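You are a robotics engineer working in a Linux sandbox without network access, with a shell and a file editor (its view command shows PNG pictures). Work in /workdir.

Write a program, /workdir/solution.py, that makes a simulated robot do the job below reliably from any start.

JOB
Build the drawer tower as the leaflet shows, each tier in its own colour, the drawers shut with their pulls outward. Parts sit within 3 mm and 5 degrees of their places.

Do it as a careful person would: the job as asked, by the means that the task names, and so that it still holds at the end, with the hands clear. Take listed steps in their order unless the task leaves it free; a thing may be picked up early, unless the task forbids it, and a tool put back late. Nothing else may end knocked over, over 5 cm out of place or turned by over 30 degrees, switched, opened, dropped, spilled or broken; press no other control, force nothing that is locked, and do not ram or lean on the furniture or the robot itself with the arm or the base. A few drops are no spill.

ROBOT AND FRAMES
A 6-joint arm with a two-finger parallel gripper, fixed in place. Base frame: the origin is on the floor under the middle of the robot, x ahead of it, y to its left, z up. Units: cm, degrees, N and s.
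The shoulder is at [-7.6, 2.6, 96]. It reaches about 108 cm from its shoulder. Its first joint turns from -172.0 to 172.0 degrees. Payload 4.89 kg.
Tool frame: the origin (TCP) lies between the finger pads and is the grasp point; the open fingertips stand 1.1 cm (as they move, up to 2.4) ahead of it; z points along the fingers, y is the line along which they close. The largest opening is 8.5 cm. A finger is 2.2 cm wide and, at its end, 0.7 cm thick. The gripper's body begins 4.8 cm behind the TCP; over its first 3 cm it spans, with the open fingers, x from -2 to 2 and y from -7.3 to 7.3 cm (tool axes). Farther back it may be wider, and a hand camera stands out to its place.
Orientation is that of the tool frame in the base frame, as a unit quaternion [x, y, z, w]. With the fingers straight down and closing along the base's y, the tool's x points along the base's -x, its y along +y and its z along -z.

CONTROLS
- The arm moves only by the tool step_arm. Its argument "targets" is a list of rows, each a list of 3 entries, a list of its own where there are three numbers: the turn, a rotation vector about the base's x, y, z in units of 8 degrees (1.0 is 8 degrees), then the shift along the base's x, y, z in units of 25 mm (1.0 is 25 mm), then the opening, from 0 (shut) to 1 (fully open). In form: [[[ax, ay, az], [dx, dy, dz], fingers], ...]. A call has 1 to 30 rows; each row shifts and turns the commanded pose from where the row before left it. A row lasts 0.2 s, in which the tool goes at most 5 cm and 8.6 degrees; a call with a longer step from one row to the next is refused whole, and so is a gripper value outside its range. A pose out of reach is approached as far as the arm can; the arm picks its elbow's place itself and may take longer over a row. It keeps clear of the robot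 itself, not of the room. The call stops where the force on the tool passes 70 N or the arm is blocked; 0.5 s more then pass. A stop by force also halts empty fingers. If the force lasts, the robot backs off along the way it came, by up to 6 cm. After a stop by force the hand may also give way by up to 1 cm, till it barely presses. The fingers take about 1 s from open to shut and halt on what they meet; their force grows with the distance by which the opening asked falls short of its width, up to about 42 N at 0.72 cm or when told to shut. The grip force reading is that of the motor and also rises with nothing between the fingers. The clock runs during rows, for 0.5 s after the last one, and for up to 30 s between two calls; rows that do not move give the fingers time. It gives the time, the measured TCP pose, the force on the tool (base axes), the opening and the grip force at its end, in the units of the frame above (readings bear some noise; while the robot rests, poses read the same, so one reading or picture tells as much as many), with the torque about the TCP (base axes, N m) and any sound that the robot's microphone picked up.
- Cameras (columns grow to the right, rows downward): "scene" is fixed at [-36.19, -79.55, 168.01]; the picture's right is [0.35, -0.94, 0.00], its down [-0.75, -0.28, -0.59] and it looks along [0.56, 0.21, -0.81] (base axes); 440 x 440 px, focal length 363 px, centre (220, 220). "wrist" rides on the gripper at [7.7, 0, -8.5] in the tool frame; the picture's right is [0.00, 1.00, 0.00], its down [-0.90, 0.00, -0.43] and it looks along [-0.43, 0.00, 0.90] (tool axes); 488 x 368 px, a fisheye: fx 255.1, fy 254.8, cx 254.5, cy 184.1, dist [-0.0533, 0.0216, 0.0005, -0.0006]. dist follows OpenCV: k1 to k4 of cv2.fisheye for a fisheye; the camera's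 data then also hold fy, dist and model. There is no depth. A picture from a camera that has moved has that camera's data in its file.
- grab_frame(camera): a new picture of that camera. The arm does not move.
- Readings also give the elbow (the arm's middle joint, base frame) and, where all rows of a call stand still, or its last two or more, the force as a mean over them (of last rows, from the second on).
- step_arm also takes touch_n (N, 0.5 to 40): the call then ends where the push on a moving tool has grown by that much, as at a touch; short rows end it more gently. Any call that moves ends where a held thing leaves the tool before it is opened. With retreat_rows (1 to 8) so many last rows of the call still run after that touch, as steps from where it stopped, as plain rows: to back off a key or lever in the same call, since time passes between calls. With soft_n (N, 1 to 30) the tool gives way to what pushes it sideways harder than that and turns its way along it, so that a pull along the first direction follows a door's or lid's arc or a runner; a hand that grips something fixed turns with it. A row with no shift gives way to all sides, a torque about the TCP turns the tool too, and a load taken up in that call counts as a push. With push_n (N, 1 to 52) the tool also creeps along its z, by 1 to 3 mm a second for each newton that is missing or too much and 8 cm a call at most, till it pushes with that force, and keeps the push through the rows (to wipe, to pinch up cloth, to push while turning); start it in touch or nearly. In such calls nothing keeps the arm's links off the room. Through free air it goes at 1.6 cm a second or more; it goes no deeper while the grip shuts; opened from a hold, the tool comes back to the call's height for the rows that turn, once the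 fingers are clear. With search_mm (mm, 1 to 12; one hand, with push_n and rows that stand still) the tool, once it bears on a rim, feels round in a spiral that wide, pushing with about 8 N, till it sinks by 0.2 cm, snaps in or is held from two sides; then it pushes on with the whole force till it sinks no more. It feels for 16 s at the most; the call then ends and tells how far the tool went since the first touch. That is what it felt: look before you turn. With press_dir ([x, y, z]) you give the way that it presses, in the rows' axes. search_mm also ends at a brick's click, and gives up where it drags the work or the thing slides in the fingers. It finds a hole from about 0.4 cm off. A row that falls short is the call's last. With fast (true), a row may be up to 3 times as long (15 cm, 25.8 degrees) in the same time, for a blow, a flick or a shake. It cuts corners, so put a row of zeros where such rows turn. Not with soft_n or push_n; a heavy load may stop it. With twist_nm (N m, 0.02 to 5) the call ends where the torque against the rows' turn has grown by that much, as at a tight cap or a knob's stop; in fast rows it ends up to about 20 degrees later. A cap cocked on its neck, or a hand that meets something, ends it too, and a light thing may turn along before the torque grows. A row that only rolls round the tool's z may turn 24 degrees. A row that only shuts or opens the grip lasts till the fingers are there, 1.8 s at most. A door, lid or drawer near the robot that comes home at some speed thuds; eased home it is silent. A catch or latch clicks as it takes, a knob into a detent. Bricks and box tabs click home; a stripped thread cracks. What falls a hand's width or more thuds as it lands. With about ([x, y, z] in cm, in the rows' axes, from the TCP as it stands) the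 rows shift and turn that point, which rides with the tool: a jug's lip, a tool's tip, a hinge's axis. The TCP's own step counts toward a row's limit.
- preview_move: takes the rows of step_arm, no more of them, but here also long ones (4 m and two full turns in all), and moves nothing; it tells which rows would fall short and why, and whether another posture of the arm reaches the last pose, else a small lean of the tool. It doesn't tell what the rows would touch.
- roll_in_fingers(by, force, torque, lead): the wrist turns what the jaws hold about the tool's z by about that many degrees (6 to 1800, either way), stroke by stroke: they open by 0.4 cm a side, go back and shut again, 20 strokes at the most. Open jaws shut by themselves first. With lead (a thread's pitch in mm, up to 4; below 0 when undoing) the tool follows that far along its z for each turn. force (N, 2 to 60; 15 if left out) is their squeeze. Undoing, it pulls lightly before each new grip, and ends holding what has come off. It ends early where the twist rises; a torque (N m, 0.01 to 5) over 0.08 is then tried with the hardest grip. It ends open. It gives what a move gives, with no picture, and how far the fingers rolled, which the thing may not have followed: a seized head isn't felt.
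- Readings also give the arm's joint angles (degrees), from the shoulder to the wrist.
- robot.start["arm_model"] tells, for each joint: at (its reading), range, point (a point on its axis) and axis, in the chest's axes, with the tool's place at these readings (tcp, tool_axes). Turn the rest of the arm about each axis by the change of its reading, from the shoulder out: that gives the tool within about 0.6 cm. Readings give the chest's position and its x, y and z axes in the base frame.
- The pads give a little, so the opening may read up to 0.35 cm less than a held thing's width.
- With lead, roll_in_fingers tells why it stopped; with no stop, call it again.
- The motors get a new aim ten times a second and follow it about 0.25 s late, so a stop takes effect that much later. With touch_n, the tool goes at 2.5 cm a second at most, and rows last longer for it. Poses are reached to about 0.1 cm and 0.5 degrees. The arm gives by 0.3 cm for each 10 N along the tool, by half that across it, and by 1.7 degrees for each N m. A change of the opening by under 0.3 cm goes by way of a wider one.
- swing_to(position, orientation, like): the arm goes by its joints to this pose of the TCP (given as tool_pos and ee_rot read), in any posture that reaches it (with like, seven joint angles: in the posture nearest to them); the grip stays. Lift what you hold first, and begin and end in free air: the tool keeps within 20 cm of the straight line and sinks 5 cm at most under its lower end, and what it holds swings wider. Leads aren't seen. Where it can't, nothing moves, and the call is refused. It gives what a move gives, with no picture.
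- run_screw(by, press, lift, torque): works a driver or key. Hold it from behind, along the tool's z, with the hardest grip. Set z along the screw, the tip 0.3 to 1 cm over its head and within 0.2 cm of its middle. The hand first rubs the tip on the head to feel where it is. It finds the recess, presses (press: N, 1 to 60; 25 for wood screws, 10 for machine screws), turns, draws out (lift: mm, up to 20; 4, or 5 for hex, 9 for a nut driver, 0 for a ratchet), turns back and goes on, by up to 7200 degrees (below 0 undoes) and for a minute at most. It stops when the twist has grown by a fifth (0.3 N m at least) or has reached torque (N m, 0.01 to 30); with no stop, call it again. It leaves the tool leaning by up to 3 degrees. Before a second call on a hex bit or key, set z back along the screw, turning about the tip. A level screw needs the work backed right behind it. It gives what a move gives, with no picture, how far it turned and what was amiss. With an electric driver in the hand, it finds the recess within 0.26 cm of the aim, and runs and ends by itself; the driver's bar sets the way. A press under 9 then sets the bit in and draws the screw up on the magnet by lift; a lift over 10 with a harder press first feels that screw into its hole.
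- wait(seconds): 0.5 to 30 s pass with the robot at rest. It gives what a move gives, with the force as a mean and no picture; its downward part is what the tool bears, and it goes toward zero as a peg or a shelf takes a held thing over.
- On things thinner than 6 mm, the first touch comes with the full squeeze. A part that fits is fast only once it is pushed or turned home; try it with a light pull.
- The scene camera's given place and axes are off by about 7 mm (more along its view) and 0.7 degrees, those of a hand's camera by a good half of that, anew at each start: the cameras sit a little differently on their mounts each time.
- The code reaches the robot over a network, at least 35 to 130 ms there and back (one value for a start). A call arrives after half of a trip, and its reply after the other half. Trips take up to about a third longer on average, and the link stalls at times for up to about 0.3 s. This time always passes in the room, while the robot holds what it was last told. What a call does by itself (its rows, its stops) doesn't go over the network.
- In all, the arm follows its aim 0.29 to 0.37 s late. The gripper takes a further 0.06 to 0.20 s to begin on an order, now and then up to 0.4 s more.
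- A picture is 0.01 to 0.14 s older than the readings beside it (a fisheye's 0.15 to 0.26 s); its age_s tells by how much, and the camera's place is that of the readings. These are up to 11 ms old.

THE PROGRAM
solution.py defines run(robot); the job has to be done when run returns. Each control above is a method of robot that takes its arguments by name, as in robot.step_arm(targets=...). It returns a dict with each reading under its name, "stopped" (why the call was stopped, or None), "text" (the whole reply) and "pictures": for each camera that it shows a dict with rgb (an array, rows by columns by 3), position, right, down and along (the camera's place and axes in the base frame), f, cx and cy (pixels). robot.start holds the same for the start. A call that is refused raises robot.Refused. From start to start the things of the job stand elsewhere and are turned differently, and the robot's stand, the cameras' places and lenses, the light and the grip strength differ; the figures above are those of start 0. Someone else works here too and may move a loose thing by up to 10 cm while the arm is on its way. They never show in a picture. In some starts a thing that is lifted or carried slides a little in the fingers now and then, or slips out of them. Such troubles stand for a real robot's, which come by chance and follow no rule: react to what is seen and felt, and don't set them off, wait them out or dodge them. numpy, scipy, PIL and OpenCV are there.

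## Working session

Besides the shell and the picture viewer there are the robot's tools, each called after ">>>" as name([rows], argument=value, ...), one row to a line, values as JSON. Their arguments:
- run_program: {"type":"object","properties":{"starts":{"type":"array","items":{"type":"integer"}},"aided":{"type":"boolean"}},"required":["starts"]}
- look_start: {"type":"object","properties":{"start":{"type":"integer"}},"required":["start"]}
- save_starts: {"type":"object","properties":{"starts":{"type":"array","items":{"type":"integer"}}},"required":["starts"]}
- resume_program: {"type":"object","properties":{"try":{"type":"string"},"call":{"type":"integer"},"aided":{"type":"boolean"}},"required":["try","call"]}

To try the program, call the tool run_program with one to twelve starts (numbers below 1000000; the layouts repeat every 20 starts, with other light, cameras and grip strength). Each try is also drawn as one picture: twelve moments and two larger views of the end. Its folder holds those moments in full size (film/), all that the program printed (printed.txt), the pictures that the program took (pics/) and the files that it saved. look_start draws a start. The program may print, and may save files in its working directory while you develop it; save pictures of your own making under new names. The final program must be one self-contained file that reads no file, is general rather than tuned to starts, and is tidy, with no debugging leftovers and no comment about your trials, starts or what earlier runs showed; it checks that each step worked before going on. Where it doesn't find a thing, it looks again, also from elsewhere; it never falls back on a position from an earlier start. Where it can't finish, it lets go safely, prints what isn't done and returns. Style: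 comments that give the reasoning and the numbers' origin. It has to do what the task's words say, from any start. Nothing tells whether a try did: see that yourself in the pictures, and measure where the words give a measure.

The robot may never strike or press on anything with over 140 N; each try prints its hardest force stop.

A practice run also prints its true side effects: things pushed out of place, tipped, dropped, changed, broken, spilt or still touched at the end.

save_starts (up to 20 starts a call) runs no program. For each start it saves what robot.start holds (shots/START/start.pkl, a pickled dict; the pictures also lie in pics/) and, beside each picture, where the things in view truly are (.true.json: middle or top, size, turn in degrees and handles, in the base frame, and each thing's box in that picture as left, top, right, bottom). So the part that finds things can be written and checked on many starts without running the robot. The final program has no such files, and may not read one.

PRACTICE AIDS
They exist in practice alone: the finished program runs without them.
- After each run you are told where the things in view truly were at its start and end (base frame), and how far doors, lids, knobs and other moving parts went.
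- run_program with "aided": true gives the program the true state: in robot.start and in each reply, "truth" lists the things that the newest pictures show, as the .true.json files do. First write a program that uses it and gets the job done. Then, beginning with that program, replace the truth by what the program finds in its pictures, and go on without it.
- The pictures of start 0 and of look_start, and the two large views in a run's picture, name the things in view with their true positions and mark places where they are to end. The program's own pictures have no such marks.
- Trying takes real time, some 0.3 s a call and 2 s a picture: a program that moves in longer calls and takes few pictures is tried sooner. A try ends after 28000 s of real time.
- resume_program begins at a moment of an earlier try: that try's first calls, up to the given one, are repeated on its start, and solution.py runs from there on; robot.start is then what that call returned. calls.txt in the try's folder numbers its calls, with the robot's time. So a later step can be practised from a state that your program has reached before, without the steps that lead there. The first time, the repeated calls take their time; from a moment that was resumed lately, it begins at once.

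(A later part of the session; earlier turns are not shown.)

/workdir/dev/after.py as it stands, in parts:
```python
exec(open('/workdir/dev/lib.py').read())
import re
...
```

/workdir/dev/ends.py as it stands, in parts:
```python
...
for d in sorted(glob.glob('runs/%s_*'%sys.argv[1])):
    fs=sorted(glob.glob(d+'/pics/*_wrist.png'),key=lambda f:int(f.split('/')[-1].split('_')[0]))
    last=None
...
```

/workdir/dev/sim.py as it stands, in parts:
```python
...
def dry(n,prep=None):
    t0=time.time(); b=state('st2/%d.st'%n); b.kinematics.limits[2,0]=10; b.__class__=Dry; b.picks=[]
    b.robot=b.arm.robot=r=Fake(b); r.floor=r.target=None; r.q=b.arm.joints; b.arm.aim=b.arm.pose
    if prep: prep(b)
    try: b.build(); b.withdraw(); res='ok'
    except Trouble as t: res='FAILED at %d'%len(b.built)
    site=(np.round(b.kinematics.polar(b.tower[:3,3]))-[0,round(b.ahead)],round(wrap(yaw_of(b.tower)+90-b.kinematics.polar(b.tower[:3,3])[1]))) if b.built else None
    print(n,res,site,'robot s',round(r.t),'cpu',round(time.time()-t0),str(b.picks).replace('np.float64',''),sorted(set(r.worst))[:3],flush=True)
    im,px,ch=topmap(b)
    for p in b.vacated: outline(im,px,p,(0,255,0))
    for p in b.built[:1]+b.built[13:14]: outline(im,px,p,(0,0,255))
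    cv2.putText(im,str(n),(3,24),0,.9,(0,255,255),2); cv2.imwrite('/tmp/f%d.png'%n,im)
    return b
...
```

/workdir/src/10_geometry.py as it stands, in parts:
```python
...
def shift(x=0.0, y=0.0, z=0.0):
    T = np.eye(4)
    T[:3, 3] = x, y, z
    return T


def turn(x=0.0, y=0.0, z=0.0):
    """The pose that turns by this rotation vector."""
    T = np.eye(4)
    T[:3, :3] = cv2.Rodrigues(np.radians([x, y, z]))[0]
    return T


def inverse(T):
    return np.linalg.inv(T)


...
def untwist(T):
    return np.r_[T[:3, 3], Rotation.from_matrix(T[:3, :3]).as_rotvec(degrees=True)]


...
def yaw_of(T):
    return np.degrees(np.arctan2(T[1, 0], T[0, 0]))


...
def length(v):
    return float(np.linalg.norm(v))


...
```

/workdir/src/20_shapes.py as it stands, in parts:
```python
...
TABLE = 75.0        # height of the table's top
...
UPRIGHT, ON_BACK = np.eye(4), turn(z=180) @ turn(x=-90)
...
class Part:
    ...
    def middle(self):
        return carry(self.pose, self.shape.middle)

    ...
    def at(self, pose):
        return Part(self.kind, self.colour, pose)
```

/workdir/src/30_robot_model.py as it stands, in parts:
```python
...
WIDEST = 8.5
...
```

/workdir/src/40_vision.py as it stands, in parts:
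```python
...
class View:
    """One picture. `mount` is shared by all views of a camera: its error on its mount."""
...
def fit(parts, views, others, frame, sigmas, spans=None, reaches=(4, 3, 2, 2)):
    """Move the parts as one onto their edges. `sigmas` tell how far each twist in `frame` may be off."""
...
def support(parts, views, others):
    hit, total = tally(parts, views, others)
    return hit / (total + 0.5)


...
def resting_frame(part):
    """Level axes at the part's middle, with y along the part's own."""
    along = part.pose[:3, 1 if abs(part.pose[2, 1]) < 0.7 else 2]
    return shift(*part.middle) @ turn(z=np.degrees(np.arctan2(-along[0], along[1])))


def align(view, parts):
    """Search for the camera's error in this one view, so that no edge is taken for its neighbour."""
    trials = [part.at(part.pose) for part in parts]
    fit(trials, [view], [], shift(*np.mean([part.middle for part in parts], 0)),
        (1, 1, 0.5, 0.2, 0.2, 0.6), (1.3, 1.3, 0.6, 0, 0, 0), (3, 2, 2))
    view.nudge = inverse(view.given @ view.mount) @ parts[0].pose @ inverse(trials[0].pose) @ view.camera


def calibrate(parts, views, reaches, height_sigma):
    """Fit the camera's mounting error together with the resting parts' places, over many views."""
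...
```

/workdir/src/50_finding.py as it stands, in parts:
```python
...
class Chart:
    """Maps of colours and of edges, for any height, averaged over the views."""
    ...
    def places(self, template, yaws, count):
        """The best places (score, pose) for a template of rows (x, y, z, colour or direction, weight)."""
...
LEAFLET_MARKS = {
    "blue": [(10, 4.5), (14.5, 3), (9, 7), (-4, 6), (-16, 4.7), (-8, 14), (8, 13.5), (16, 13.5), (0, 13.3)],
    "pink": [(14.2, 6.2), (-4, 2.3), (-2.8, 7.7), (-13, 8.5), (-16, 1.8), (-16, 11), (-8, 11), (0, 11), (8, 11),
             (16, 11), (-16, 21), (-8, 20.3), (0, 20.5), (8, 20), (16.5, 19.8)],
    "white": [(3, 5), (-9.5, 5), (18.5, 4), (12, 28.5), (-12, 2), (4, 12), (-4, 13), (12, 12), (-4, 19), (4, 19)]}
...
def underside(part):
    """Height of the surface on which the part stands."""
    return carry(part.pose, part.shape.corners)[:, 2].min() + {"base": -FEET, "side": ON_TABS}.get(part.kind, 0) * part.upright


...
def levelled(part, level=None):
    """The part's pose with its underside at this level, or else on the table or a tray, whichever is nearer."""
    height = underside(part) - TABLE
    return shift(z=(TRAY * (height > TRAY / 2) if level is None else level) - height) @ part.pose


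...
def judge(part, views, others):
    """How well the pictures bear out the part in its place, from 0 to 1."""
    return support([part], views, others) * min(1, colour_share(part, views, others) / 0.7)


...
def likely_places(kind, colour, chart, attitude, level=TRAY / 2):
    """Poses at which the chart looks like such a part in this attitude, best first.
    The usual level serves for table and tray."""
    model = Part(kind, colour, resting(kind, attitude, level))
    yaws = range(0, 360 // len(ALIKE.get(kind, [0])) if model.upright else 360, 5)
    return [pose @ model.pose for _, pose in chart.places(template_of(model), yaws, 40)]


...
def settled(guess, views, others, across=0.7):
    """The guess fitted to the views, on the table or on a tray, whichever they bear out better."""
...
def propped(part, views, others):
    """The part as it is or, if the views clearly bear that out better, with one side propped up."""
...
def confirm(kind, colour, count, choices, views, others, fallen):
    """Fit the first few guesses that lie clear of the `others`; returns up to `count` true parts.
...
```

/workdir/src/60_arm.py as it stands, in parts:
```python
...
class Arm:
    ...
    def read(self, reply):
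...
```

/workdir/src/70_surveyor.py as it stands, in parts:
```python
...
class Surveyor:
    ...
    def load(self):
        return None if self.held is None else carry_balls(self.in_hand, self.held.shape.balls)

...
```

```bash
cd /workdir; ls runs/067_start2012/pics | grep png | tr '\n' ' '; python - <<'E'
import glob,cv2,numpy as np
fs=sorted(glob.glob('runs/067_start2012/pics/*scene.png'))
ims=[cv2.resize(cv2.imread(f),None,fx=1.4,fy=1.4,interpolation=cv2.INTER_CUBIC) for f in fs[1:7]]
cv2.imwrite('v/a.png',np.vstack([np.hstack(ims[:3]),np.hstack(ims[3:])]))
E
cat $(ls runs/067_start2012/pics/*scene.json | head -1); sed -n 1,58p src/50_finding.py; grep -n "def overview" -A6 src/60_arm.py
```

```text
000_scene.png 000_wrist.png 001_scene.png 003_scene.png 005_scene.png 006_scene.png 008_scene.png 010_scene.png 011_scene.png 013_scene.png 015_scene.png 016_scene.png 018_scene.png 020_scene.png 022_scene.png 024_scene.png 026_scene.png 028_scene.png 030_scene.png {"position": [-21.38, -90.63, 151.84], "right": [0.4782, -0.8783, 0.0], "down": [-0.6631, -0.361, -0.6557], "along": [0.5759, 0.3136, -0.755], "f": 468.5, "cx": 220.0, "cy": 220.0, "age_s": 0.051}# ---------------------------------------------------------------------------
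# Finding: pictures are laid flat onto level planes, where templates are slid over them.
# ---------------------------------------------------------------------------

class Chart:
    """Maps of colours and of edges, for any height, averaged over the views."""

    DIRECTIONS = 12

    def __init__(self, views, spots, margin, cell, hiders=()):
        """It covers the spots and `margin` around them. What the `hiders` hide is left out."""
        self.views, self.cell, self.hiders, self.layers = views, cell, hiders, {}
        spots = np.atleast_2d(spots)[:, :2]
        axes = [np.arange(a - margin, b + margin, cell) for a, b in zip(spots.min(0), spots.max(0))]
        self.xy = np.stack(np.meshgrid(*axes, indexing="ij"), -1)
        self.free = [view.uncovered() for view in views]

    def layer(self, z):
        """Keys are the colours' names, the numbers of the edges' directions, and "seen"."""
        if z not in self.layers:
            size, sums = self.xy.shape[:2], collections.defaultdict(float)
            points = np.c_[self.xy.reshape(-1, 2), np.full(np.prod(size), z)]
            for view, free in zip(self.views, self.free):
                uv, inside = view.project(points)
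                for part in self.hiders:
                    back, outline = inverse(part.pose), part.shape.outline + [[-0.4], [0.4]]
                    inside &= ~ray_blocked(carry(back, view.camera[:3, 3]), carry(back, points), outline)
                uv = uv.reshape(*size, 2).astype(np.float32)
                seen = inside.reshape(size) * cv2.remap(free, uv, None, cv2.INTER_NEAREST)
                # A view counts less the farther off and the more aslant it is.
                rays = points - view.camera[:3, 3]
                weight = (seen * (30 * rays[:, 2] / (rays ** 2).sum(1)).reshape(size) ** 4).astype(np.float32)
                if weight.any():
                    sums["seen"] += weight
                    for key, value in self.features(view.colours(uv)):
                        sums[key] += weight * value
            total = sums.pop("seen", np.zeros(size, np.float32))
            self.layers[z] = collections.defaultdict(lambda: 0 * total, seen=total)
            self.layers[z].update({key: value / (total + 1e-6) for key, value in sums.items()})
        return self.layers[z]

    def features(self, flat):
        for colour, mask in colour_masks(flat).items():
            yield colour, cv2.blur(mask.astype(np.float32), (3, 3))
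        gx, gy = (cv2.Sobel(flat, -1, *order, scale=1 / 8) for order in ((0, 1), (1, 0)))
        cosine, sine = (cv2.GaussianBlur(part.sum(2), (0, 0), 0.8) for part in (gx * gx - gy * gy, 2 * gx * gy))
        for i in range(self.DIRECTIONS):
            angle = 2 * np.pi * i / self.DIRECTIONS
            across = np.maximum(0, -float(np.cos(angle)) * cosine - float(np.sin(angle)) * sine)
            strength = across / (across + 0.02 ** 2)
            # Only edges within some 20 degrees of this direction count.
            yield i, strength * (across / (np.hypot(cosine, sine) + 1e-9)) ** 2

    def places(self, template, yaws, count):
        """The best places (score, pose) for a template of rows (x, y, z, colour or direction, weight)."""
        xy = np.array([row[:2] for row in template])
        margin = int(np.linalg.norm(xy, axis=1).max() / self.cell) + 2
        padded, size, peaks = {}, self.xy.shape[:2], []
88:    def overview(self):
89-        return View(self.robot.grab_frame(camera="scene")["pictures"]["scene"], np.eye(4))
90-
91-    def unfold(self, bearing):
92-        """From wherever the arm starts, bring it into the posture of Kinematics, high over the table's near edge."""
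93-        goal = self.kinematics.joints(shift(*self.kinematics.spot(50, bearing, 106)) @ pointing(bearing))
94-        if self.joints[1] < -45:
```

View /workdir/v/a.png

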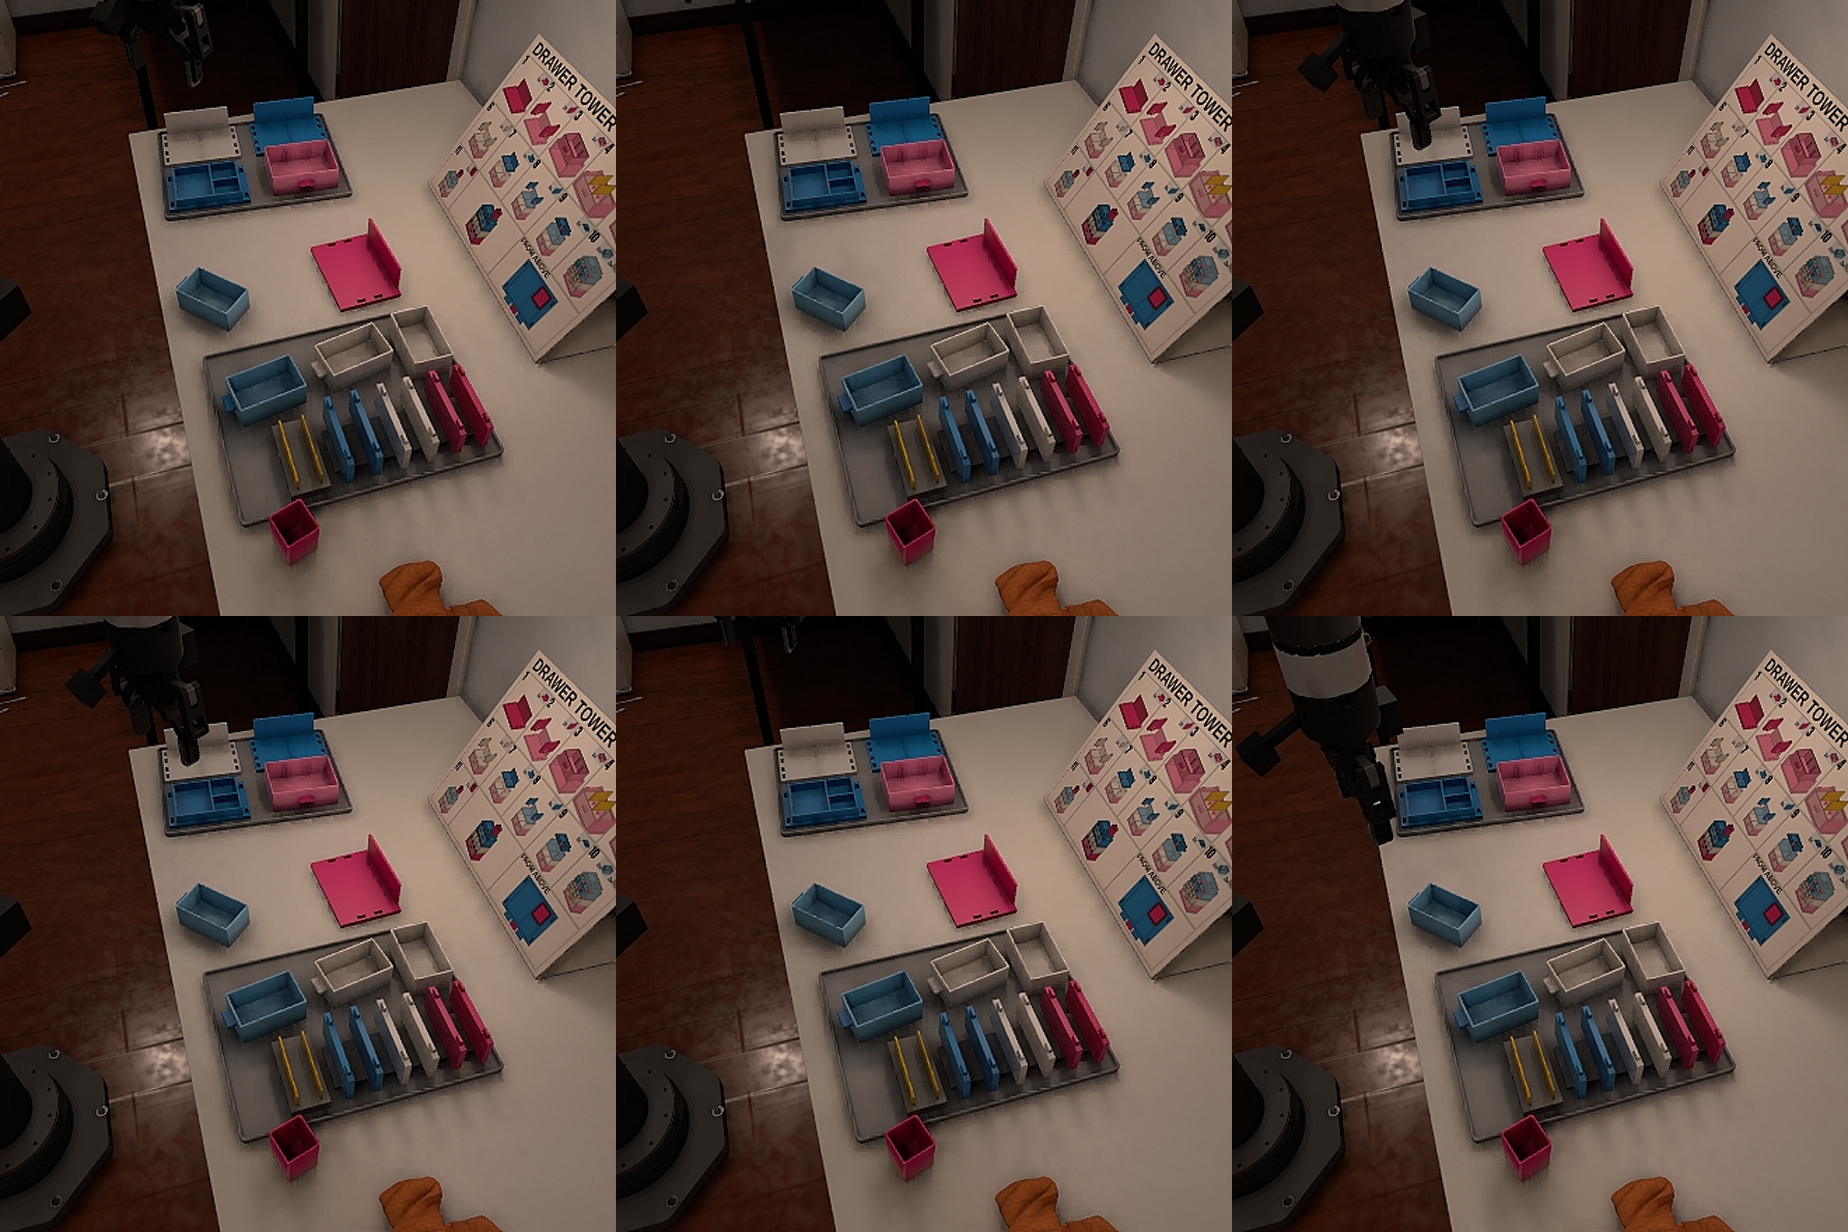

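```bash
cd /workdir && cat > dev/wb.py <<'E'
exec(open('/workdir/dev/lib.py').read())
fs={}
for f in glob.glob('runs/0*/pics/000_scene.png')+glob.glob('shots/*/pics/000_scene.png'): fs[f.split('/')[1].split('start')[-1]]=f
def cast(rgb):
    rgb=rgb.astype(float); l=rgb.min(2); c=np.median(rgb[l>np.percentile(l,80)],0); return c/c.mean()
R=[]
for k,f in fs.items():
    c=cast(cv2.imread(f)[...,::-1]); ws=sorted(glob.glob(os.path.dirname(f)+'/*_wrist.png'))
    w=cast(cv2.imread(ws[3])[...,::-1]) if len(ws)>3 else np.ones(3)
    R.append((c[0]/c[2],w[0]/w[2],k,f))
R.sort(); print(len(R)); print([(round(a,2),round(b,2),k) for a,b,k,f in np.array(R[:4]+R[-6:],object).tolist()].__repr__().replace('np.float64',''))
print('wrist',np.percentile([r[1] for r in R],[0,2,10,50,90,98,100]))
pickle.dump(R,open('/tmp/wb.pk','wb'))
E
python dev/wb.py; cd runs/067_start2016; grep grab calls.txt | tail -42 | awk '{printf "%s:%s ",$1,$2}'; cd ../..; python - <<'E'
import glob,cv2,numpy as np
fs=sorted(glob.glob('runs/067_start2016/pics/*wrist.png'))[-40:]
ims=[]
for f in fs:
    im=cv2.resize(cv2.imread(f),None,fx=.52,fy=.52,interpolation=cv2.INTER_AREA); cv2.putText(im,f.split('/')[-1][:3],(3,14),0,.5,(0,255,255),1); ims.append(im)
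cv2.imwrite('v/a.png',np.vstack([np.hstack(ims[i:i+8]) for i in range(0,40,8)]))
E
```

```text
141
[((0.83), (1.0), '1036'), ((0.84), (1.0), '1029'), ((0.87), (1.0), '1024'), ((0.88), (1.04), '1182'), ((1.1), (1.0), '1039'), ((1.11), (1.03), '2020'), ((1.11), (1.08), '1185'), ((1.12), (1.0), '13'), ((1.13), (0.98), '1183'), ((1.33), (1.0), '2012')]
wrist [0.89 0.93 0.96 1.   1.02 1.06 1.08]
493:858.3 495:861.4 498:868.0 501:872.6 503:876.3 505:879.9 507:883.5 509:886.9 511:890.2 514:896.4 524:909.0 529:918.2 531:921.9 533:925.6 535:939.2 537:942.6 539:945.7 542:953.2 545:957.7 547:961.3 549:964.8 551:968.0 553:971.5 555:974.6 558:982.0 561:986.8 563:990.7 565:994.3 567:997.6 569:1001.1 571:1004.5 574:1011.0 581:1020.2 583:1022.1 585:1028.3 606:1065.8 608:1069.8 610:1073.3 612:1077.1 614:1080.6 616:1084.0 618:1087.5 
```

View /workdir/v/a.png

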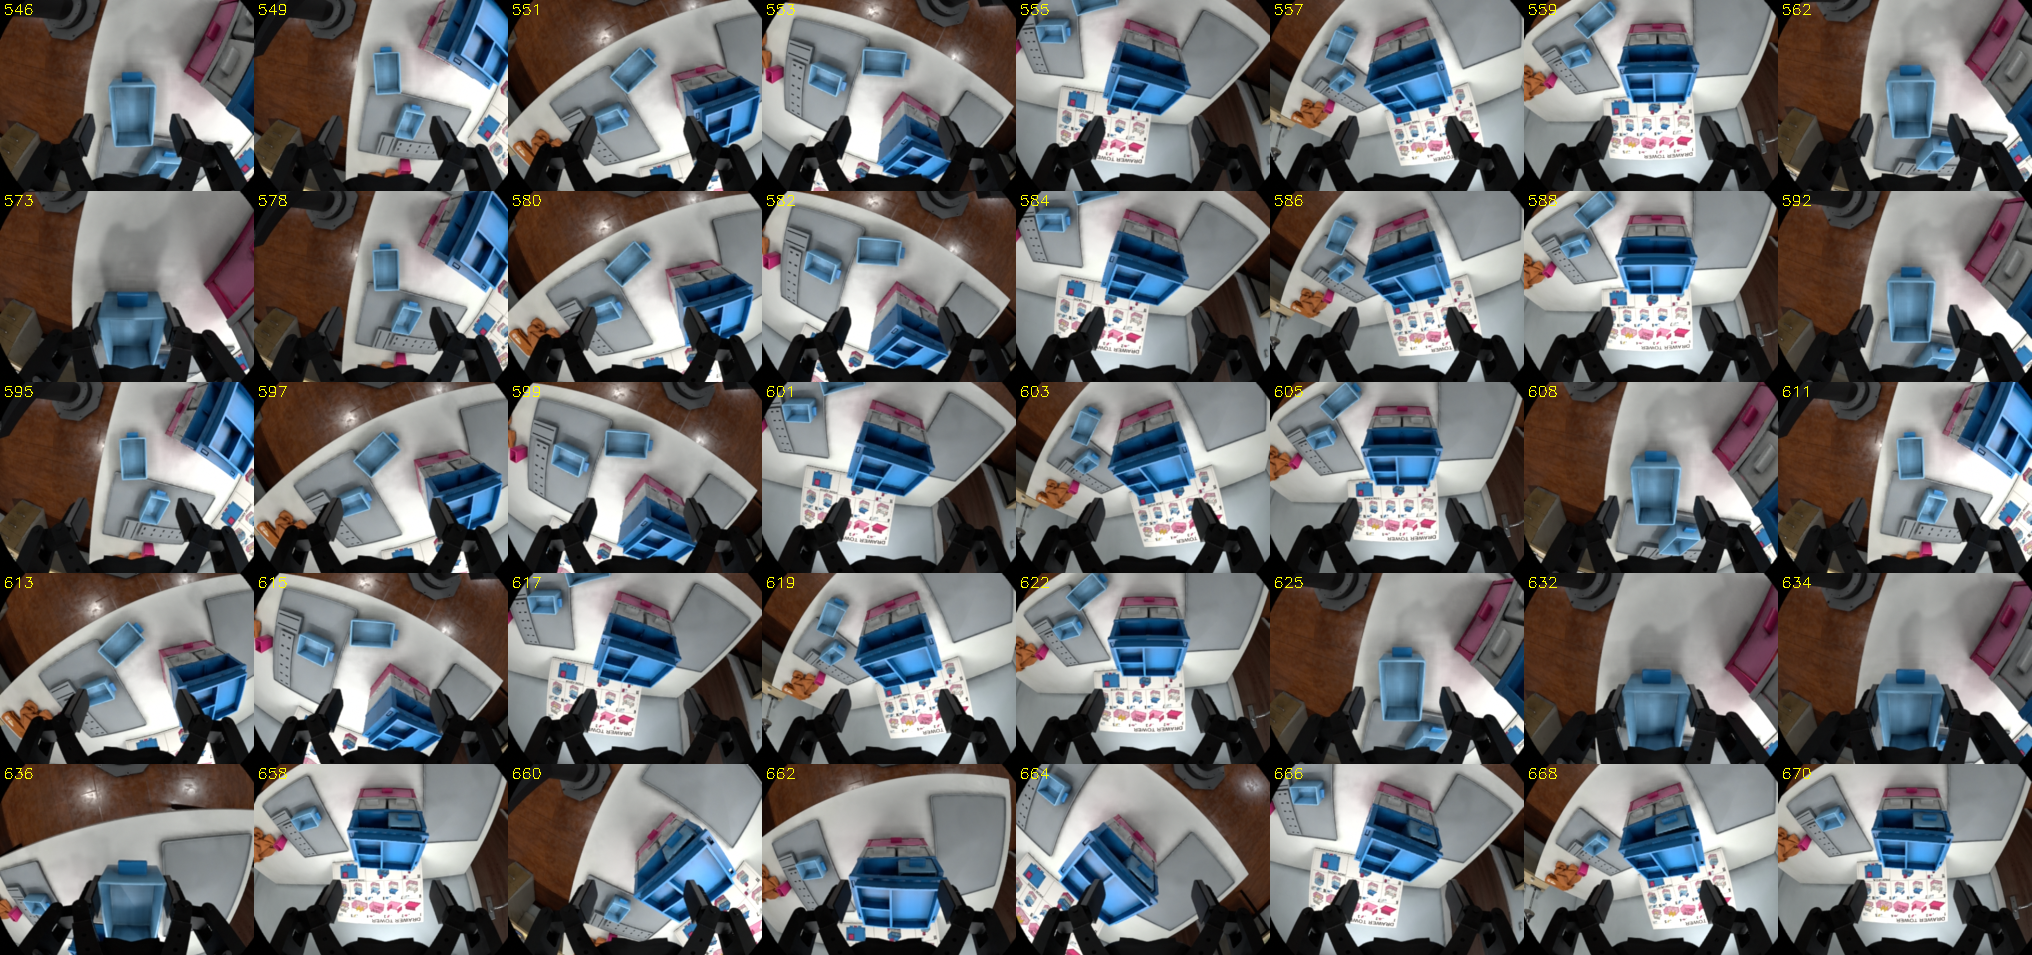

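```bash
cd /workdir && python - <<'E'
import glob,cv2,numpy as np
ims=[]
for k in (559,588,605,622,658,670):
    im=cv2.imread('runs/067_start2016/pics/%d_wrist.png'%k)[30:230,160:360]; im=cv2.resize(im,None,fx=2.4,fy=2.4,interpolation=cv2.INTER_CUBIC); im=(255*(im/255.)**.7).astype(np.uint8); cv2.putText(im,str(k),(3,14),0,.5,(0,0,255),1); ims.append(im)
row=[]
for k in (573,632,636):
    im=cv2.resize(cv2.imread('runs/067_start2016/pics/%d_wrist.png'%k),(480,362)); cv2.putText(im,str(k),(3,14),0,.5,(0,255,255),1); row.append(im)
cv2.imwrite('v/a.png',np.vstack([np.hstack(ims[:3]),np.hstack(ims[3:]),np.hstack(row)]))
E
sed -n 514,529p runs/067_start2016/calls.txt | tr '\n' ';'; echo; sed -n 572,606p runs/067_start2016/calls.txt | tr '\n' ';'; for k in 562 573 625 632 634 636; do python -c "
import json;d=json.load(open('runs/067_start2016/pics/${k}_wrist.json'));print($k,d['position'],d['right'],d['along'])"; done; sed -n 1,40p src/30_robot_model.py; sed -n 1,108p src/55_paths.py
```

```text
514 896.4 s grab_frame;515 897.4 s step_arm;516 898.6 s step_arm;517 899.7 s step_arm;518 900.9 s step_arm;519 902.0 s step_arm;520 903.2 s step_arm;521 905.8 s step_arm;522 907.8 s step_arm;523 909.0 s step_arm;524 909.0 s grab_frame;525 911.2 s step_arm;526 913.2 s step_arm;527 916.8 s step_arm;528 918.1 s step_arm;529 918.2 s grab_frame;
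572 1006.2 s step_arm;573 1011.0 s step_arm;574 1011.0 s grab_frame;575 1012.1 s step_arm;576 1013.4 s step_arm;577 1014.6 s step_arm;578 1017.0 s step_arm;579 1019.0 s step_arm;580 1020.2 s step_arm;581 1020.2 s grab_frame;582 1022.0 s step_arm;583 1022.1 s grab_frame;584 1028.2 s step_arm;585 1028.3 s grab_frame;586 1030.5 s step_arm;587 1031.6 s step_arm;588 1034.2 s step_arm;589 1035.4 s step_arm;590 1036.9 s step_arm;591 1038.3 s step_arm;592 1040.4 s step_arm;593 1043.8 s step_arm;594 1044.9 s step_arm;595 1046.7 s step_arm;596 1047.7 s step_arm;597 1049.4 s step_arm;598 1051.5 s step_arm;599 1053.1 s step_arm;600 1056.2 s step_arm;601 1058.4 s step_arm;602 1059.5 s step_arm;603 1060.9 s step_arm;604 1063.7 s step_arm;605 1065.7 s step_arm;606 1065.8 s grab_frame;562 [28.92, -42.95, 92.03] [0.8797, -0.4755, 0.004] [-0.2719, -0.5099, -0.8161]
573 [29.15, -42.21, 85.88] [0.8909, -0.4543, -0.0023] [-0.2646, -0.5149, -0.8154]
625 [28.17, -43.75, 93.58] [0.8951, -0.4459, 0.0037] [-0.1892, -0.3874, -0.9024]
632 [28.33, -43.48, 87.75] [0.899, -0.4379, -0.0042] [-0.1913, -0.3842, -0.9032]
634 [28.22, -43.55, 90.75] [0.899, -0.4379, -0.0038] [-0.1908, -0.3839, -0.9035]
636 [30.23, -31.25, 99.27] [0.8208, 0.5712, -0.0023] [0.2422, -0.3518, -0.9042]
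# ---------------------------------------------------------------------------
# The robot's own shape and joints.
# ---------------------------------------------------------------------------

WIDEST = 8.5


def tip_ahead(gap):
    """How far the fingertips stand ahead of the TCP: they swing on 5.68 cm links (1.1 open, 2.4 shut)."""
    return np.sqrt(5.68 ** 2 - (gap / 2 - 0.55) ** 2) - 3.21


def finger_boxes(gap):
    """Pads, fingers and their links in the tool frame."""
    half, tip = gap / 2, tip_ahead(gap)
    boxes = [(-1.1, 1.1, half, half + 0.75, tip - 3.75, tip),
             (-0.8, 0.8, half + 0.7, half + 1.25, tip - 3.75, tip - 1.5)]
    swing = np.radians(46 * (1 - gap / WIDEST) - 7)
    crank = 3.06 + 3.17 * np.cos(swing), -8.35 + 3.17 * np.sin(swing)
    inner, outer = (half + 0.77, tip - 4.45), (half + 2.57, tip - 5.1)
    for begin, end, width in (((1.32, -7.75), inner, 1.95), (inner, outer, 1.35), (outer, crank, 1.1)):
        boxes += [(-width, width, y - 0.55, y + 0.55, z - 0.55, z + 0.55) for y, z in np.linspace(begin, end, 6)]
    return as_corners(mirrored(boxes, 1))


def as_corners(boxes):
    return np.array(boxes, float).reshape(-1, 3, 2).transpose(0, 2, 1)


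PALM = as_corners([(-2, 2, -4.2, 4.2, -9, -4.8), (-3.2, 3.2, -4.2, 4.2, -10, -7.8), (-3.9, 3.9, -4.2, 4.2, -19, -10)])
CAMERA_CASE = as_corners([(3.9, 10.8, -2.6, 2.6, -14, -7.0)])


@functools.cache
def hand_balls(gap):
    """The fingers' balls come first."""
    return np.vstack([balls_in(finger_boxes(gap), 0.55), balls_in(np.vstack([PALM, CAMERA_CASE]), 1.2)])


class Kinematics:
# ---------------------------------------------------------------------------
# Keeping clear.
# ---------------------------------------------------------------------------

def clearance(balls, parts, enough=3.0):
    """The least distance of the balls from the parts, told exactly only below `enough`."""
    least = enough
    low, high = (balls[:, :3] - balls[:, 3:]).min(0), (balls[:, :3] + balls[:, 3:]).max(0)
    for part in parts:
        corners = carry(part.pose, part.shape.corners)
        if max((corners.min(0) - high).max(), (low - corners.max(0)).max()) > least:
            continue
        local = carry(inverse(part.pose), balls[:, :3])
        near = box_distance(local, part.shape.outline) - balls[:, 3] < least
        if near.any():
            least = min(least, (box_distance(local[near], part.shape.boxes) - balls[near, 3]).min())
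    return least


class Paths:
    """Plans the hand's ways among the things that are known to stand on the table."""

    SHELF = 133.0       # a wall shelf with a lamp hangs over the table's back, from 133.5 up ...
    SHELF_FROM = 70.0   # ... and from 71 cm off the robot's hub on
    CRUISE = TABLE + 7.5    # clear of any loose part, wherever it may have been put

    def __init__(self, kinematics):
        self.kinematics = kinematics

    def room(self, tool, gap, things, load=None, joints=None, enough=3.0):
        """How far the arm, the hand and its load (balls in the tool frame) stay from everything."""
        joints = self.kinematics.joints(tool) if joints is None else joints
        if joints is None:
            return -np.inf
        links = self.kinematics.link_balls(joints)
        outward = np.linalg.norm(links[:, :2] - self.kinematics.hub[:2], axis=1)
        shelf = (np.maximum(self.SHELF_FROM - outward, self.SHELF - links[:, 2]) - links[:, 3]).min()
        hand = carry_balls(tool, hand_balls(round(gap, 1)))
        # The table's height is well known, so the fingertips may come nearer to it than to other things.
        table = min((hand[:, 2] - hand[:, 3]).min() + 0.15, (links[:, 2] - links[:, 3]).min() - 6) - TABLE
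        least = min(enough, shelf, table)
        least = clearance(hand, things, clearance(links, things, least))
        return least if load is None else clearance(carry_balls(tool, load), things, least)

    def lowest(self, tool, gap, load):
        balls = carry_balls(tool, np.vstack([hand_balls(round(gap, 1)), np.zeros((0, 4)) if load is None else load]))
        return (balls[:, 2] - balls[:, 3]).min()

    def through(self, corners):
        """Straight legs from corner to corner, with a pose every 1.5 cm."""
        return [[blend(a, b, share) for share in np.linspace(0, 1, int(length(between(a, b)[:3]) / 1.5) + 2)[1:]]
                for a, b in zip(corners, corners[1:]) if length(between(a, b)) > 0.01]

    def legs(self, begin, joints, end, gap, things, load=None):
        """Up, across by the joints, and down: the lowest such way that is clear. None if there is none.

        Far out the arm is stretched, under the shelf or beside the leaflet, so there it also draws back or aside.
        """
        def clear(poses, margin):
            return all(self.room(pose, gap, things, load, enough=margin) >= margin for pose in poses)

        def exits(pose, known=None):
            margin = min(0.5, self.room(pose, gap, things, load, known) - 0.1)
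            inward = turn(z=self.kinematics.polar(pose[:3, 3])[1] + 180)
            for rise, back, aside in [*itertools.product((0, 2, 4, 7, 10, 14, 19, -9), (0, 8, 18), [0]),
                                      *itertools.product((4, 7, 10), [4], (-5, 5))]:
                top = shift(*carry(inward, [back, aside, rise])) @ pose
                q = known if known is not None and rise + back == 0 else self.kinematics.joints(top)
                if (q is not None and self.lowest(top, gap, load) >= self.CRUISE
                        and self.room(top, gap, things, load, q, 1.0) >= 1.0):
                    lifted = shift(z=max(0, self.CRUISE - self.lowest(pose, gap, load))) @ pose
                    for corners in ([pose, lifted, top], [pose, top]) if back else ([pose, top],):
                        if clear(sum(self.through(corners), []), margin):
                            yield abs(rise) + 1.5 * back + 3 * abs(aside), corners, q
                            break

        if self.room(end, gap, things, load) < 0.2:
            return None
        pairs = sorted(itertools.product(exits(begin, joints), list(exits(end))), key=lambda p: p[0][0] + p[1][0])
        for (_, up, first), (_, down, last) in pairs:
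            # At arm's length, a degree of the first joints is about 1.5 cm; the last one moves little.
            count = int((np.abs(last - first) * [1, 1, 1, 0.4, 0.4, 0.25]).max() / 1.2) + 2
            shares = np.linspace(0, 1, count + 1)[1:]
            path = [first + (last - first) * share for share in shares]
            # The arm lags and sways in mid-way, so it gets more room there.
            margins = np.minimum(2.0, 0.9 + 0.4 * count * np.minimum(shares, 1 - shares))
            order = np.argsort(np.arange(count) % 5, kind="stable")
            if all(self.room(self.kinematics.tool(path[i]), gap, things, load, path[i], margins[i]) >= margins[i]
                   for i in order):
                return [*self.through(up), [self.kinematics.tool(q) for q in path], *self.through(down[::-1])]
        return None

    def route(self, begin, joints, end, gap, things, load=None):
        """The legs of the direct way or else of one by the robot's side, where there is height to pass the tower."""
        legs = self.legs(begin, joints, end, gap, things, load)
        if legs or self.room(end, gap, things, load) < 0.2:
            return legs

        def inward(pose):
            bearing = self.kinematics.polar(pose[:3, 3])[1]
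            return [shift(*self.kinematics.spot(radius, bearing + aside, height)) @ pointing(bearing)
                    for aside, radius, height in itertools.product((0, 10), (48, 56), (104, 97, 91))]

        first = next(filter(None, (self.legs(begin, joints, via, gap, things, load) for via in inward(begin))), None)
        via = next((via for via in inward(end) if self.legs(via, None, end, gap, things, load)), None)
        across = first and via is not None and self.legs(first[-1][-1], None, via, gap, things, load)
        return across and first + across + self.legs(via, None, end, gap, things, load) or None
```

View /workdir/v/a.png

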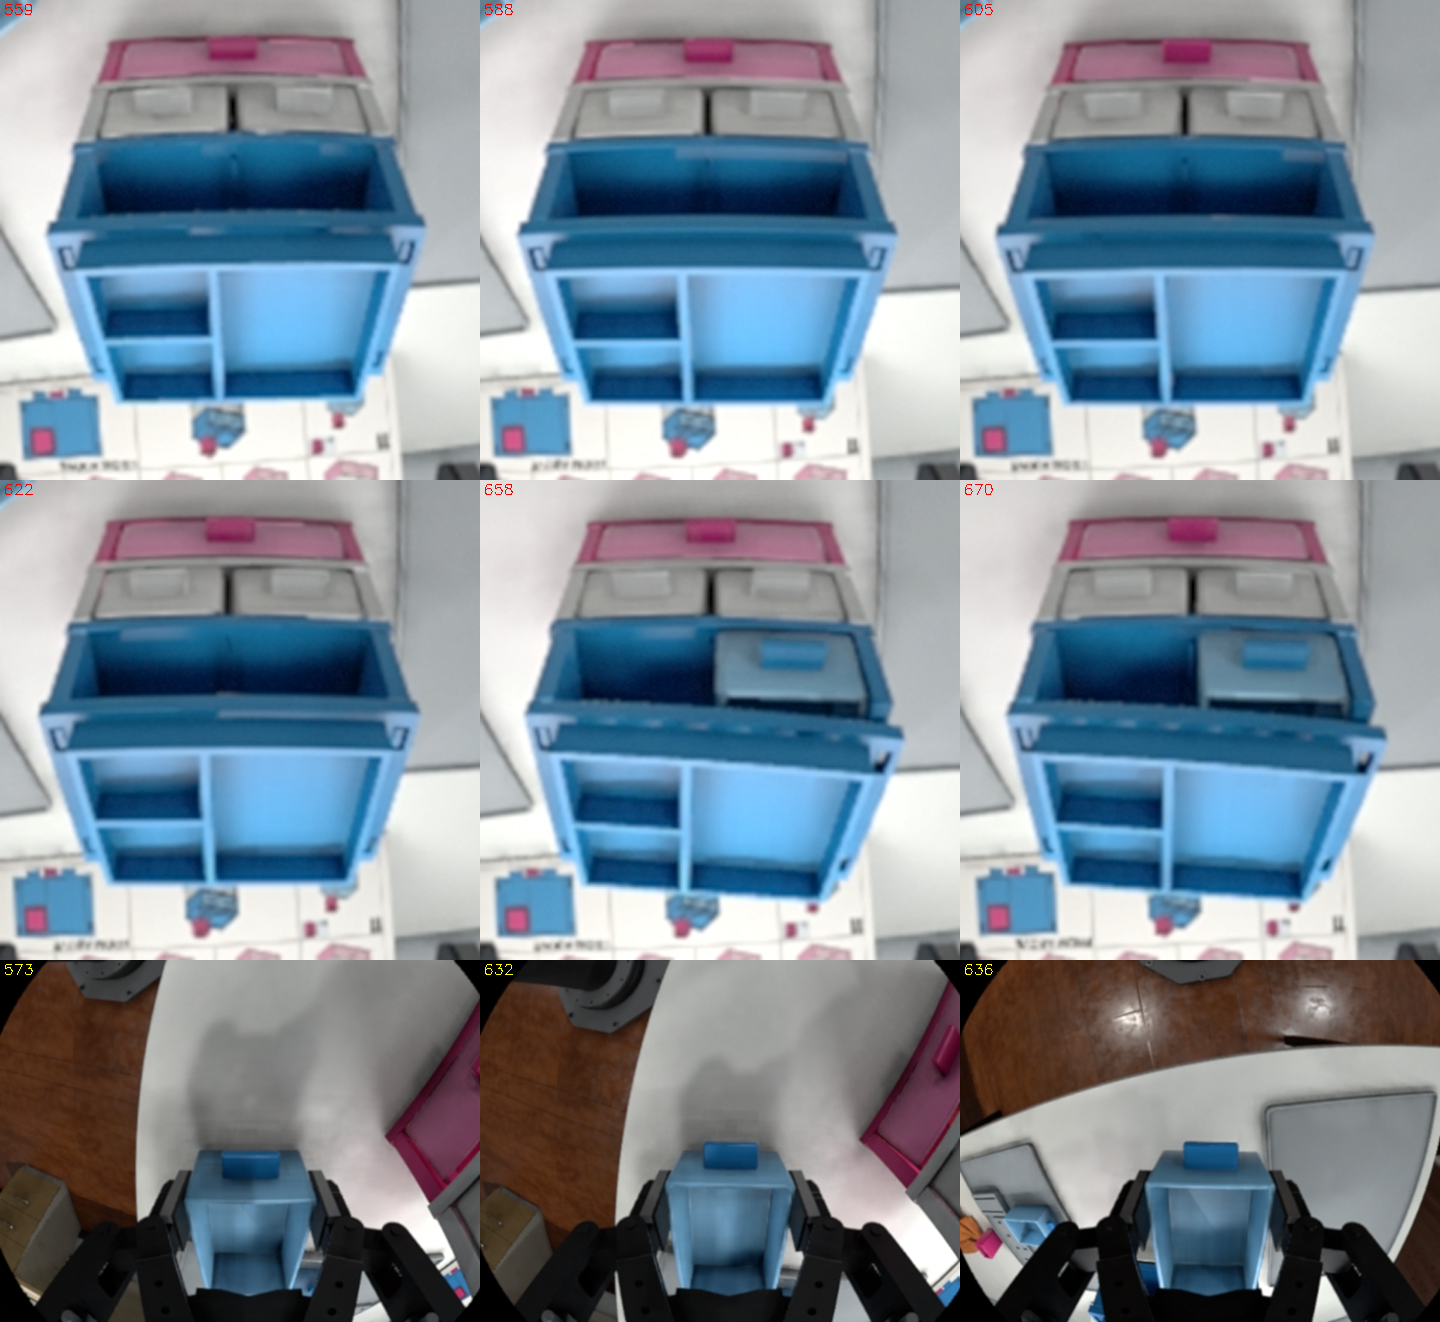

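```bash
cd /workdir && cat > dev/wb2.py <<'E'
exec(open('/workdir/dev/lib.py').read())
R=pickle.load(open('/tmp/wb.pk','rb'))
def cast(rgb):
    rgb=rgb.astype(float); l=rgb.min(2); c=np.median(rgb[l>=np.percentile(l,90)],0); return c/c.mean()
template = [(a, b * 0.5, TABLE + b * 0.866, colour, 1 / 34) for colour, marks in LEAFLET_MARKS.items() for a, b in marks]
hub=np.array([-7.6,2.6,0])
def share(d):
    for s,pose in Chart([View(d,np.eye(4))], np.array([70,-55,0]), 62, 0.8).places(template, range(-180, 0, 3), 30):
        away = pose[:2, 3] - hub[:2]
        if length(away) > 70 and away @ pose[:2, 1] > 0.75 * length(away): return round(float(s),2),pose[:2,3].round()
for a,b,k,f in R[-4:]+R[:3]+R[20:130:22]:
    d=json.load(open(f[:-3]+'json')); rgb=cv2.imread(f)[...,::-1]
    print(k,round(a,2),share({**d,'rgb':rgb}),share({**d,'rgb':rgb/cast(rgb)}))
print('2012 wrist',cast(cv2.imread('runs/067_start2012/pics/000_wrist.png')[...,::-1]))
for d in sorted(glob.glob('runs/067_*'))[1:9]:
    C=np.array([cast(cv2.imread(f)[::3,::3,::-1]) for f in sorted(glob.glob(d+'/pics/*wrist.png'))[1:]]); print(d[-4:],C.min(0),C.max(0))
E
cat > dev/r2016.py <<'E'
exec(open('/workdir/dev/lib.py').read())
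def log(*a): print(*a)
D='runs/067_start2016/pics/'; mount=np.eye(4)
C=shift(7.7,0,-8.5); C[:3,:3]=Rotation.from_matrix(np.column_stack([[0,1,0],[-.9,0,-.43],[-.43,0,.9]])).as_matrix()
def V(k,gap=WIDEST):
    f=k if isinstance(k,str) else D+'%03d_wrist.png'%k
    d=json.load(open(f[:-3]+'json')); d['rgb']=cv2.imread(f)[...,::-1]; v=View(d,mount,np.eye(4),gap); v.tool=v.given@inverse(C); v.id=v.name=f.split('/')[-1][:3]; return v
def P(kind,colour,m,yaw,level):
    p=Part(kind,colour,turn(z=yaw)); p.pose=shift(m[0]-p.middle[0],m[1]-p.middle[1],75)@p.pose; p.pose=levelled(p,level); return p
if os.path.exists('/tmp/m2016.npy'): mount[:]=np.load('/tmp/m2016.npy')
else:
    ps=[P('base','pink',(35.6,-57.3),-8,0),P('wide drawer','pink',(61,-48.3),-47,.5),P('deck','white',(58.8,-26.7),-47,.5),P('deck','blue',(70.6,-39.2),-47,.5),P('small drawer','white',(52.8,-64.8),-79,0),P('small drawer','blue',(21.4,-68.6),135,.5),P('small drawer','blue',(15.3,-62.5),135,.5)]
    vs=[V(f) for f in sorted(glob.glob(D+'*wrist.png'))[1:14]]
    calibrate(ps,vs[:8],(6,5,4,3,2),1e-3)
    for v in vs[8:]: align(v,ps)
    calibrate(ps,vs,(4,3,2,2),1e-3); print(untwist(mount),[round(float(support(ps,[v],[])),2) for v in vs]); np.save('/tmp/m2016.npy',mount)
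def tilt(p): return untwist(inverse(turn(z=yaw_of(p.pose)))@p.pose)[3:5]
if len(sys.argv)<2:
  for ks,h in (((549,551,553),546),((578,580,582),592),((595,597,599),608),((611,613,615),625)):
    vs=[V(k) for k in ks]; ch=Chart(vs,np.array([24,-52,0]),9,0.3)
    p=confirm('small drawer','blue',1,[likely_places('small drawer','blue',ch,UPRIGHT)[:1]],vs,[],True)[0]
    v=[V(h,7.4)]; t=settled(p,v,[]); q=propped(t,v,[])
    f=p.at(p.pose); fit([f],vs,[],resting_frame(f),(.3,.3,.3,3,3,2),(0,0,.3,5,5,0))
    print('##',h,'found',tilt(p),round(judge(p,vs,[]),2),'free',tilt(f),round(judge(f,vs,[]),2),'| close',round(judge(t,v,[]),2),'propped',tilt(q),round(judge(q,v,[]),2),round(underside(q),2))
  pickle.dump((t.pose,q.pose),open('/tmp/p2016.pk','wb'))
E
python dev/wb2.py > /tmp/p0 2>&1 & python dev/r2016.py 2>&1 | grep -v guess > /tmp/p1; wait; cat /tmp/p0 /tmp/p1 | sed 's/array//g'; sed -n 157,170p src/20_shapes.py
```

```text
1185 1.11 (0.59, ([ 61., -73.])) (0.67, ([ 60., -73.]))
13 1.12 (0.59, ([ 57., -76.])) (0.67, ([ 57., -76.]))
1183 1.13 (0.6, ([ 65., -79.])) (0.67, ([ 65., -79.]))
2012 1.33 (0.49, ([ 28., -58.])) (0.62, ([ 58., -79.]))
1036 0.83 (0.72, ([ 53., -79.])) (0.73, ([ 53., -79.]))
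1029 0.84 (0.66, ([ 61., -66.])) (0.66, ([ 60., -66.]))
1024 0.87 (0.68, ([ 82., -13.])) (0.67, ([ 82., -13.]))
2016 0.94 (0.68, ([ 50., -79.])) (0.7, ([ 50., -79.]))
2021 0.97 (0.68, ([ 51., -83.])) (0.67, ([ 51., -83.]))
1032 0.99 (0.68, ([ 61., -80.])) (0.69, ([ 61., -80.]))
2019 1.01 (0.63, ([ 51., -75.])) (0.65, ([ 51., -75.]))
2006 1.04 (0.68, ([ 53., -70.])) (0.69, ([ 53., -70.]))
2012 wrist [1.02 1.   0.98]
2013 [0.99 1.   0.93] [1.05 1.02 1.  ]
2014 [0.94 1.01 0.99] [0.99 1.03 1.04]
2015 [0.95 1.   1.  ] [1.   1.02 1.03]
2016 [0.98 0.99 0.98] [1.02 1.01 1.01]
2017 [0.96 1.   0.93] [1.06 1.03 1.02]
2018 [0.97 1.   0.96] [1.01 1.03 1.01]
2019 [0.96 1.01 1.  ] [0.98 1.02 1.03]
2020 [1.   1.   0.96] [1.03 1.02 1.  ]
[ 0.13  0.18 -0.13 -0.17 -0.27 -0.13] [0.94, 0.86, 0.86, 0.9, 0.81, 0.91, 0.85, 0.93, 0.93, 0.9, 0.89, 0.89, 0.9]
## 546 found [-0.  0.] 0.7 free [0.08 0.93] 0.74 | close 0.58 propped [ 7.   -1.08] 0.93 74.88
## 592 found [-0. -0.] 0.74 free [ 2.87 -0.02] 0.85 | close 0.55 propped [8.19 0.29] 0.94 74.81
## 608 found [ 0. -0.] 0.81 free [ 4.22 -0.58] 0.89 | close 0.48 propped [8.22 0.42] 0.91 74.8
## 625 found [-0. -0.] 0.75 free [3.42 0.17] 0.86 | close 0.66 propped [8.03 0.38] 0.94 74.81
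    def __init__(self, kind, colour, pose):
        self.kind, self.colour, self.shape, self.pose = kind, colour, SHAPES[kind], pose
        self.facing = 0.0       # how much speaks for this end being the front
        self.place = None       # in the tower's frame, once it is built in

    def __str__(self):
        return f"{self.colour} {self.kind}"

    @property
    def middle(self):
        return carry(self.pose, self.shape.middle)

    @property
    def upright(self):
```

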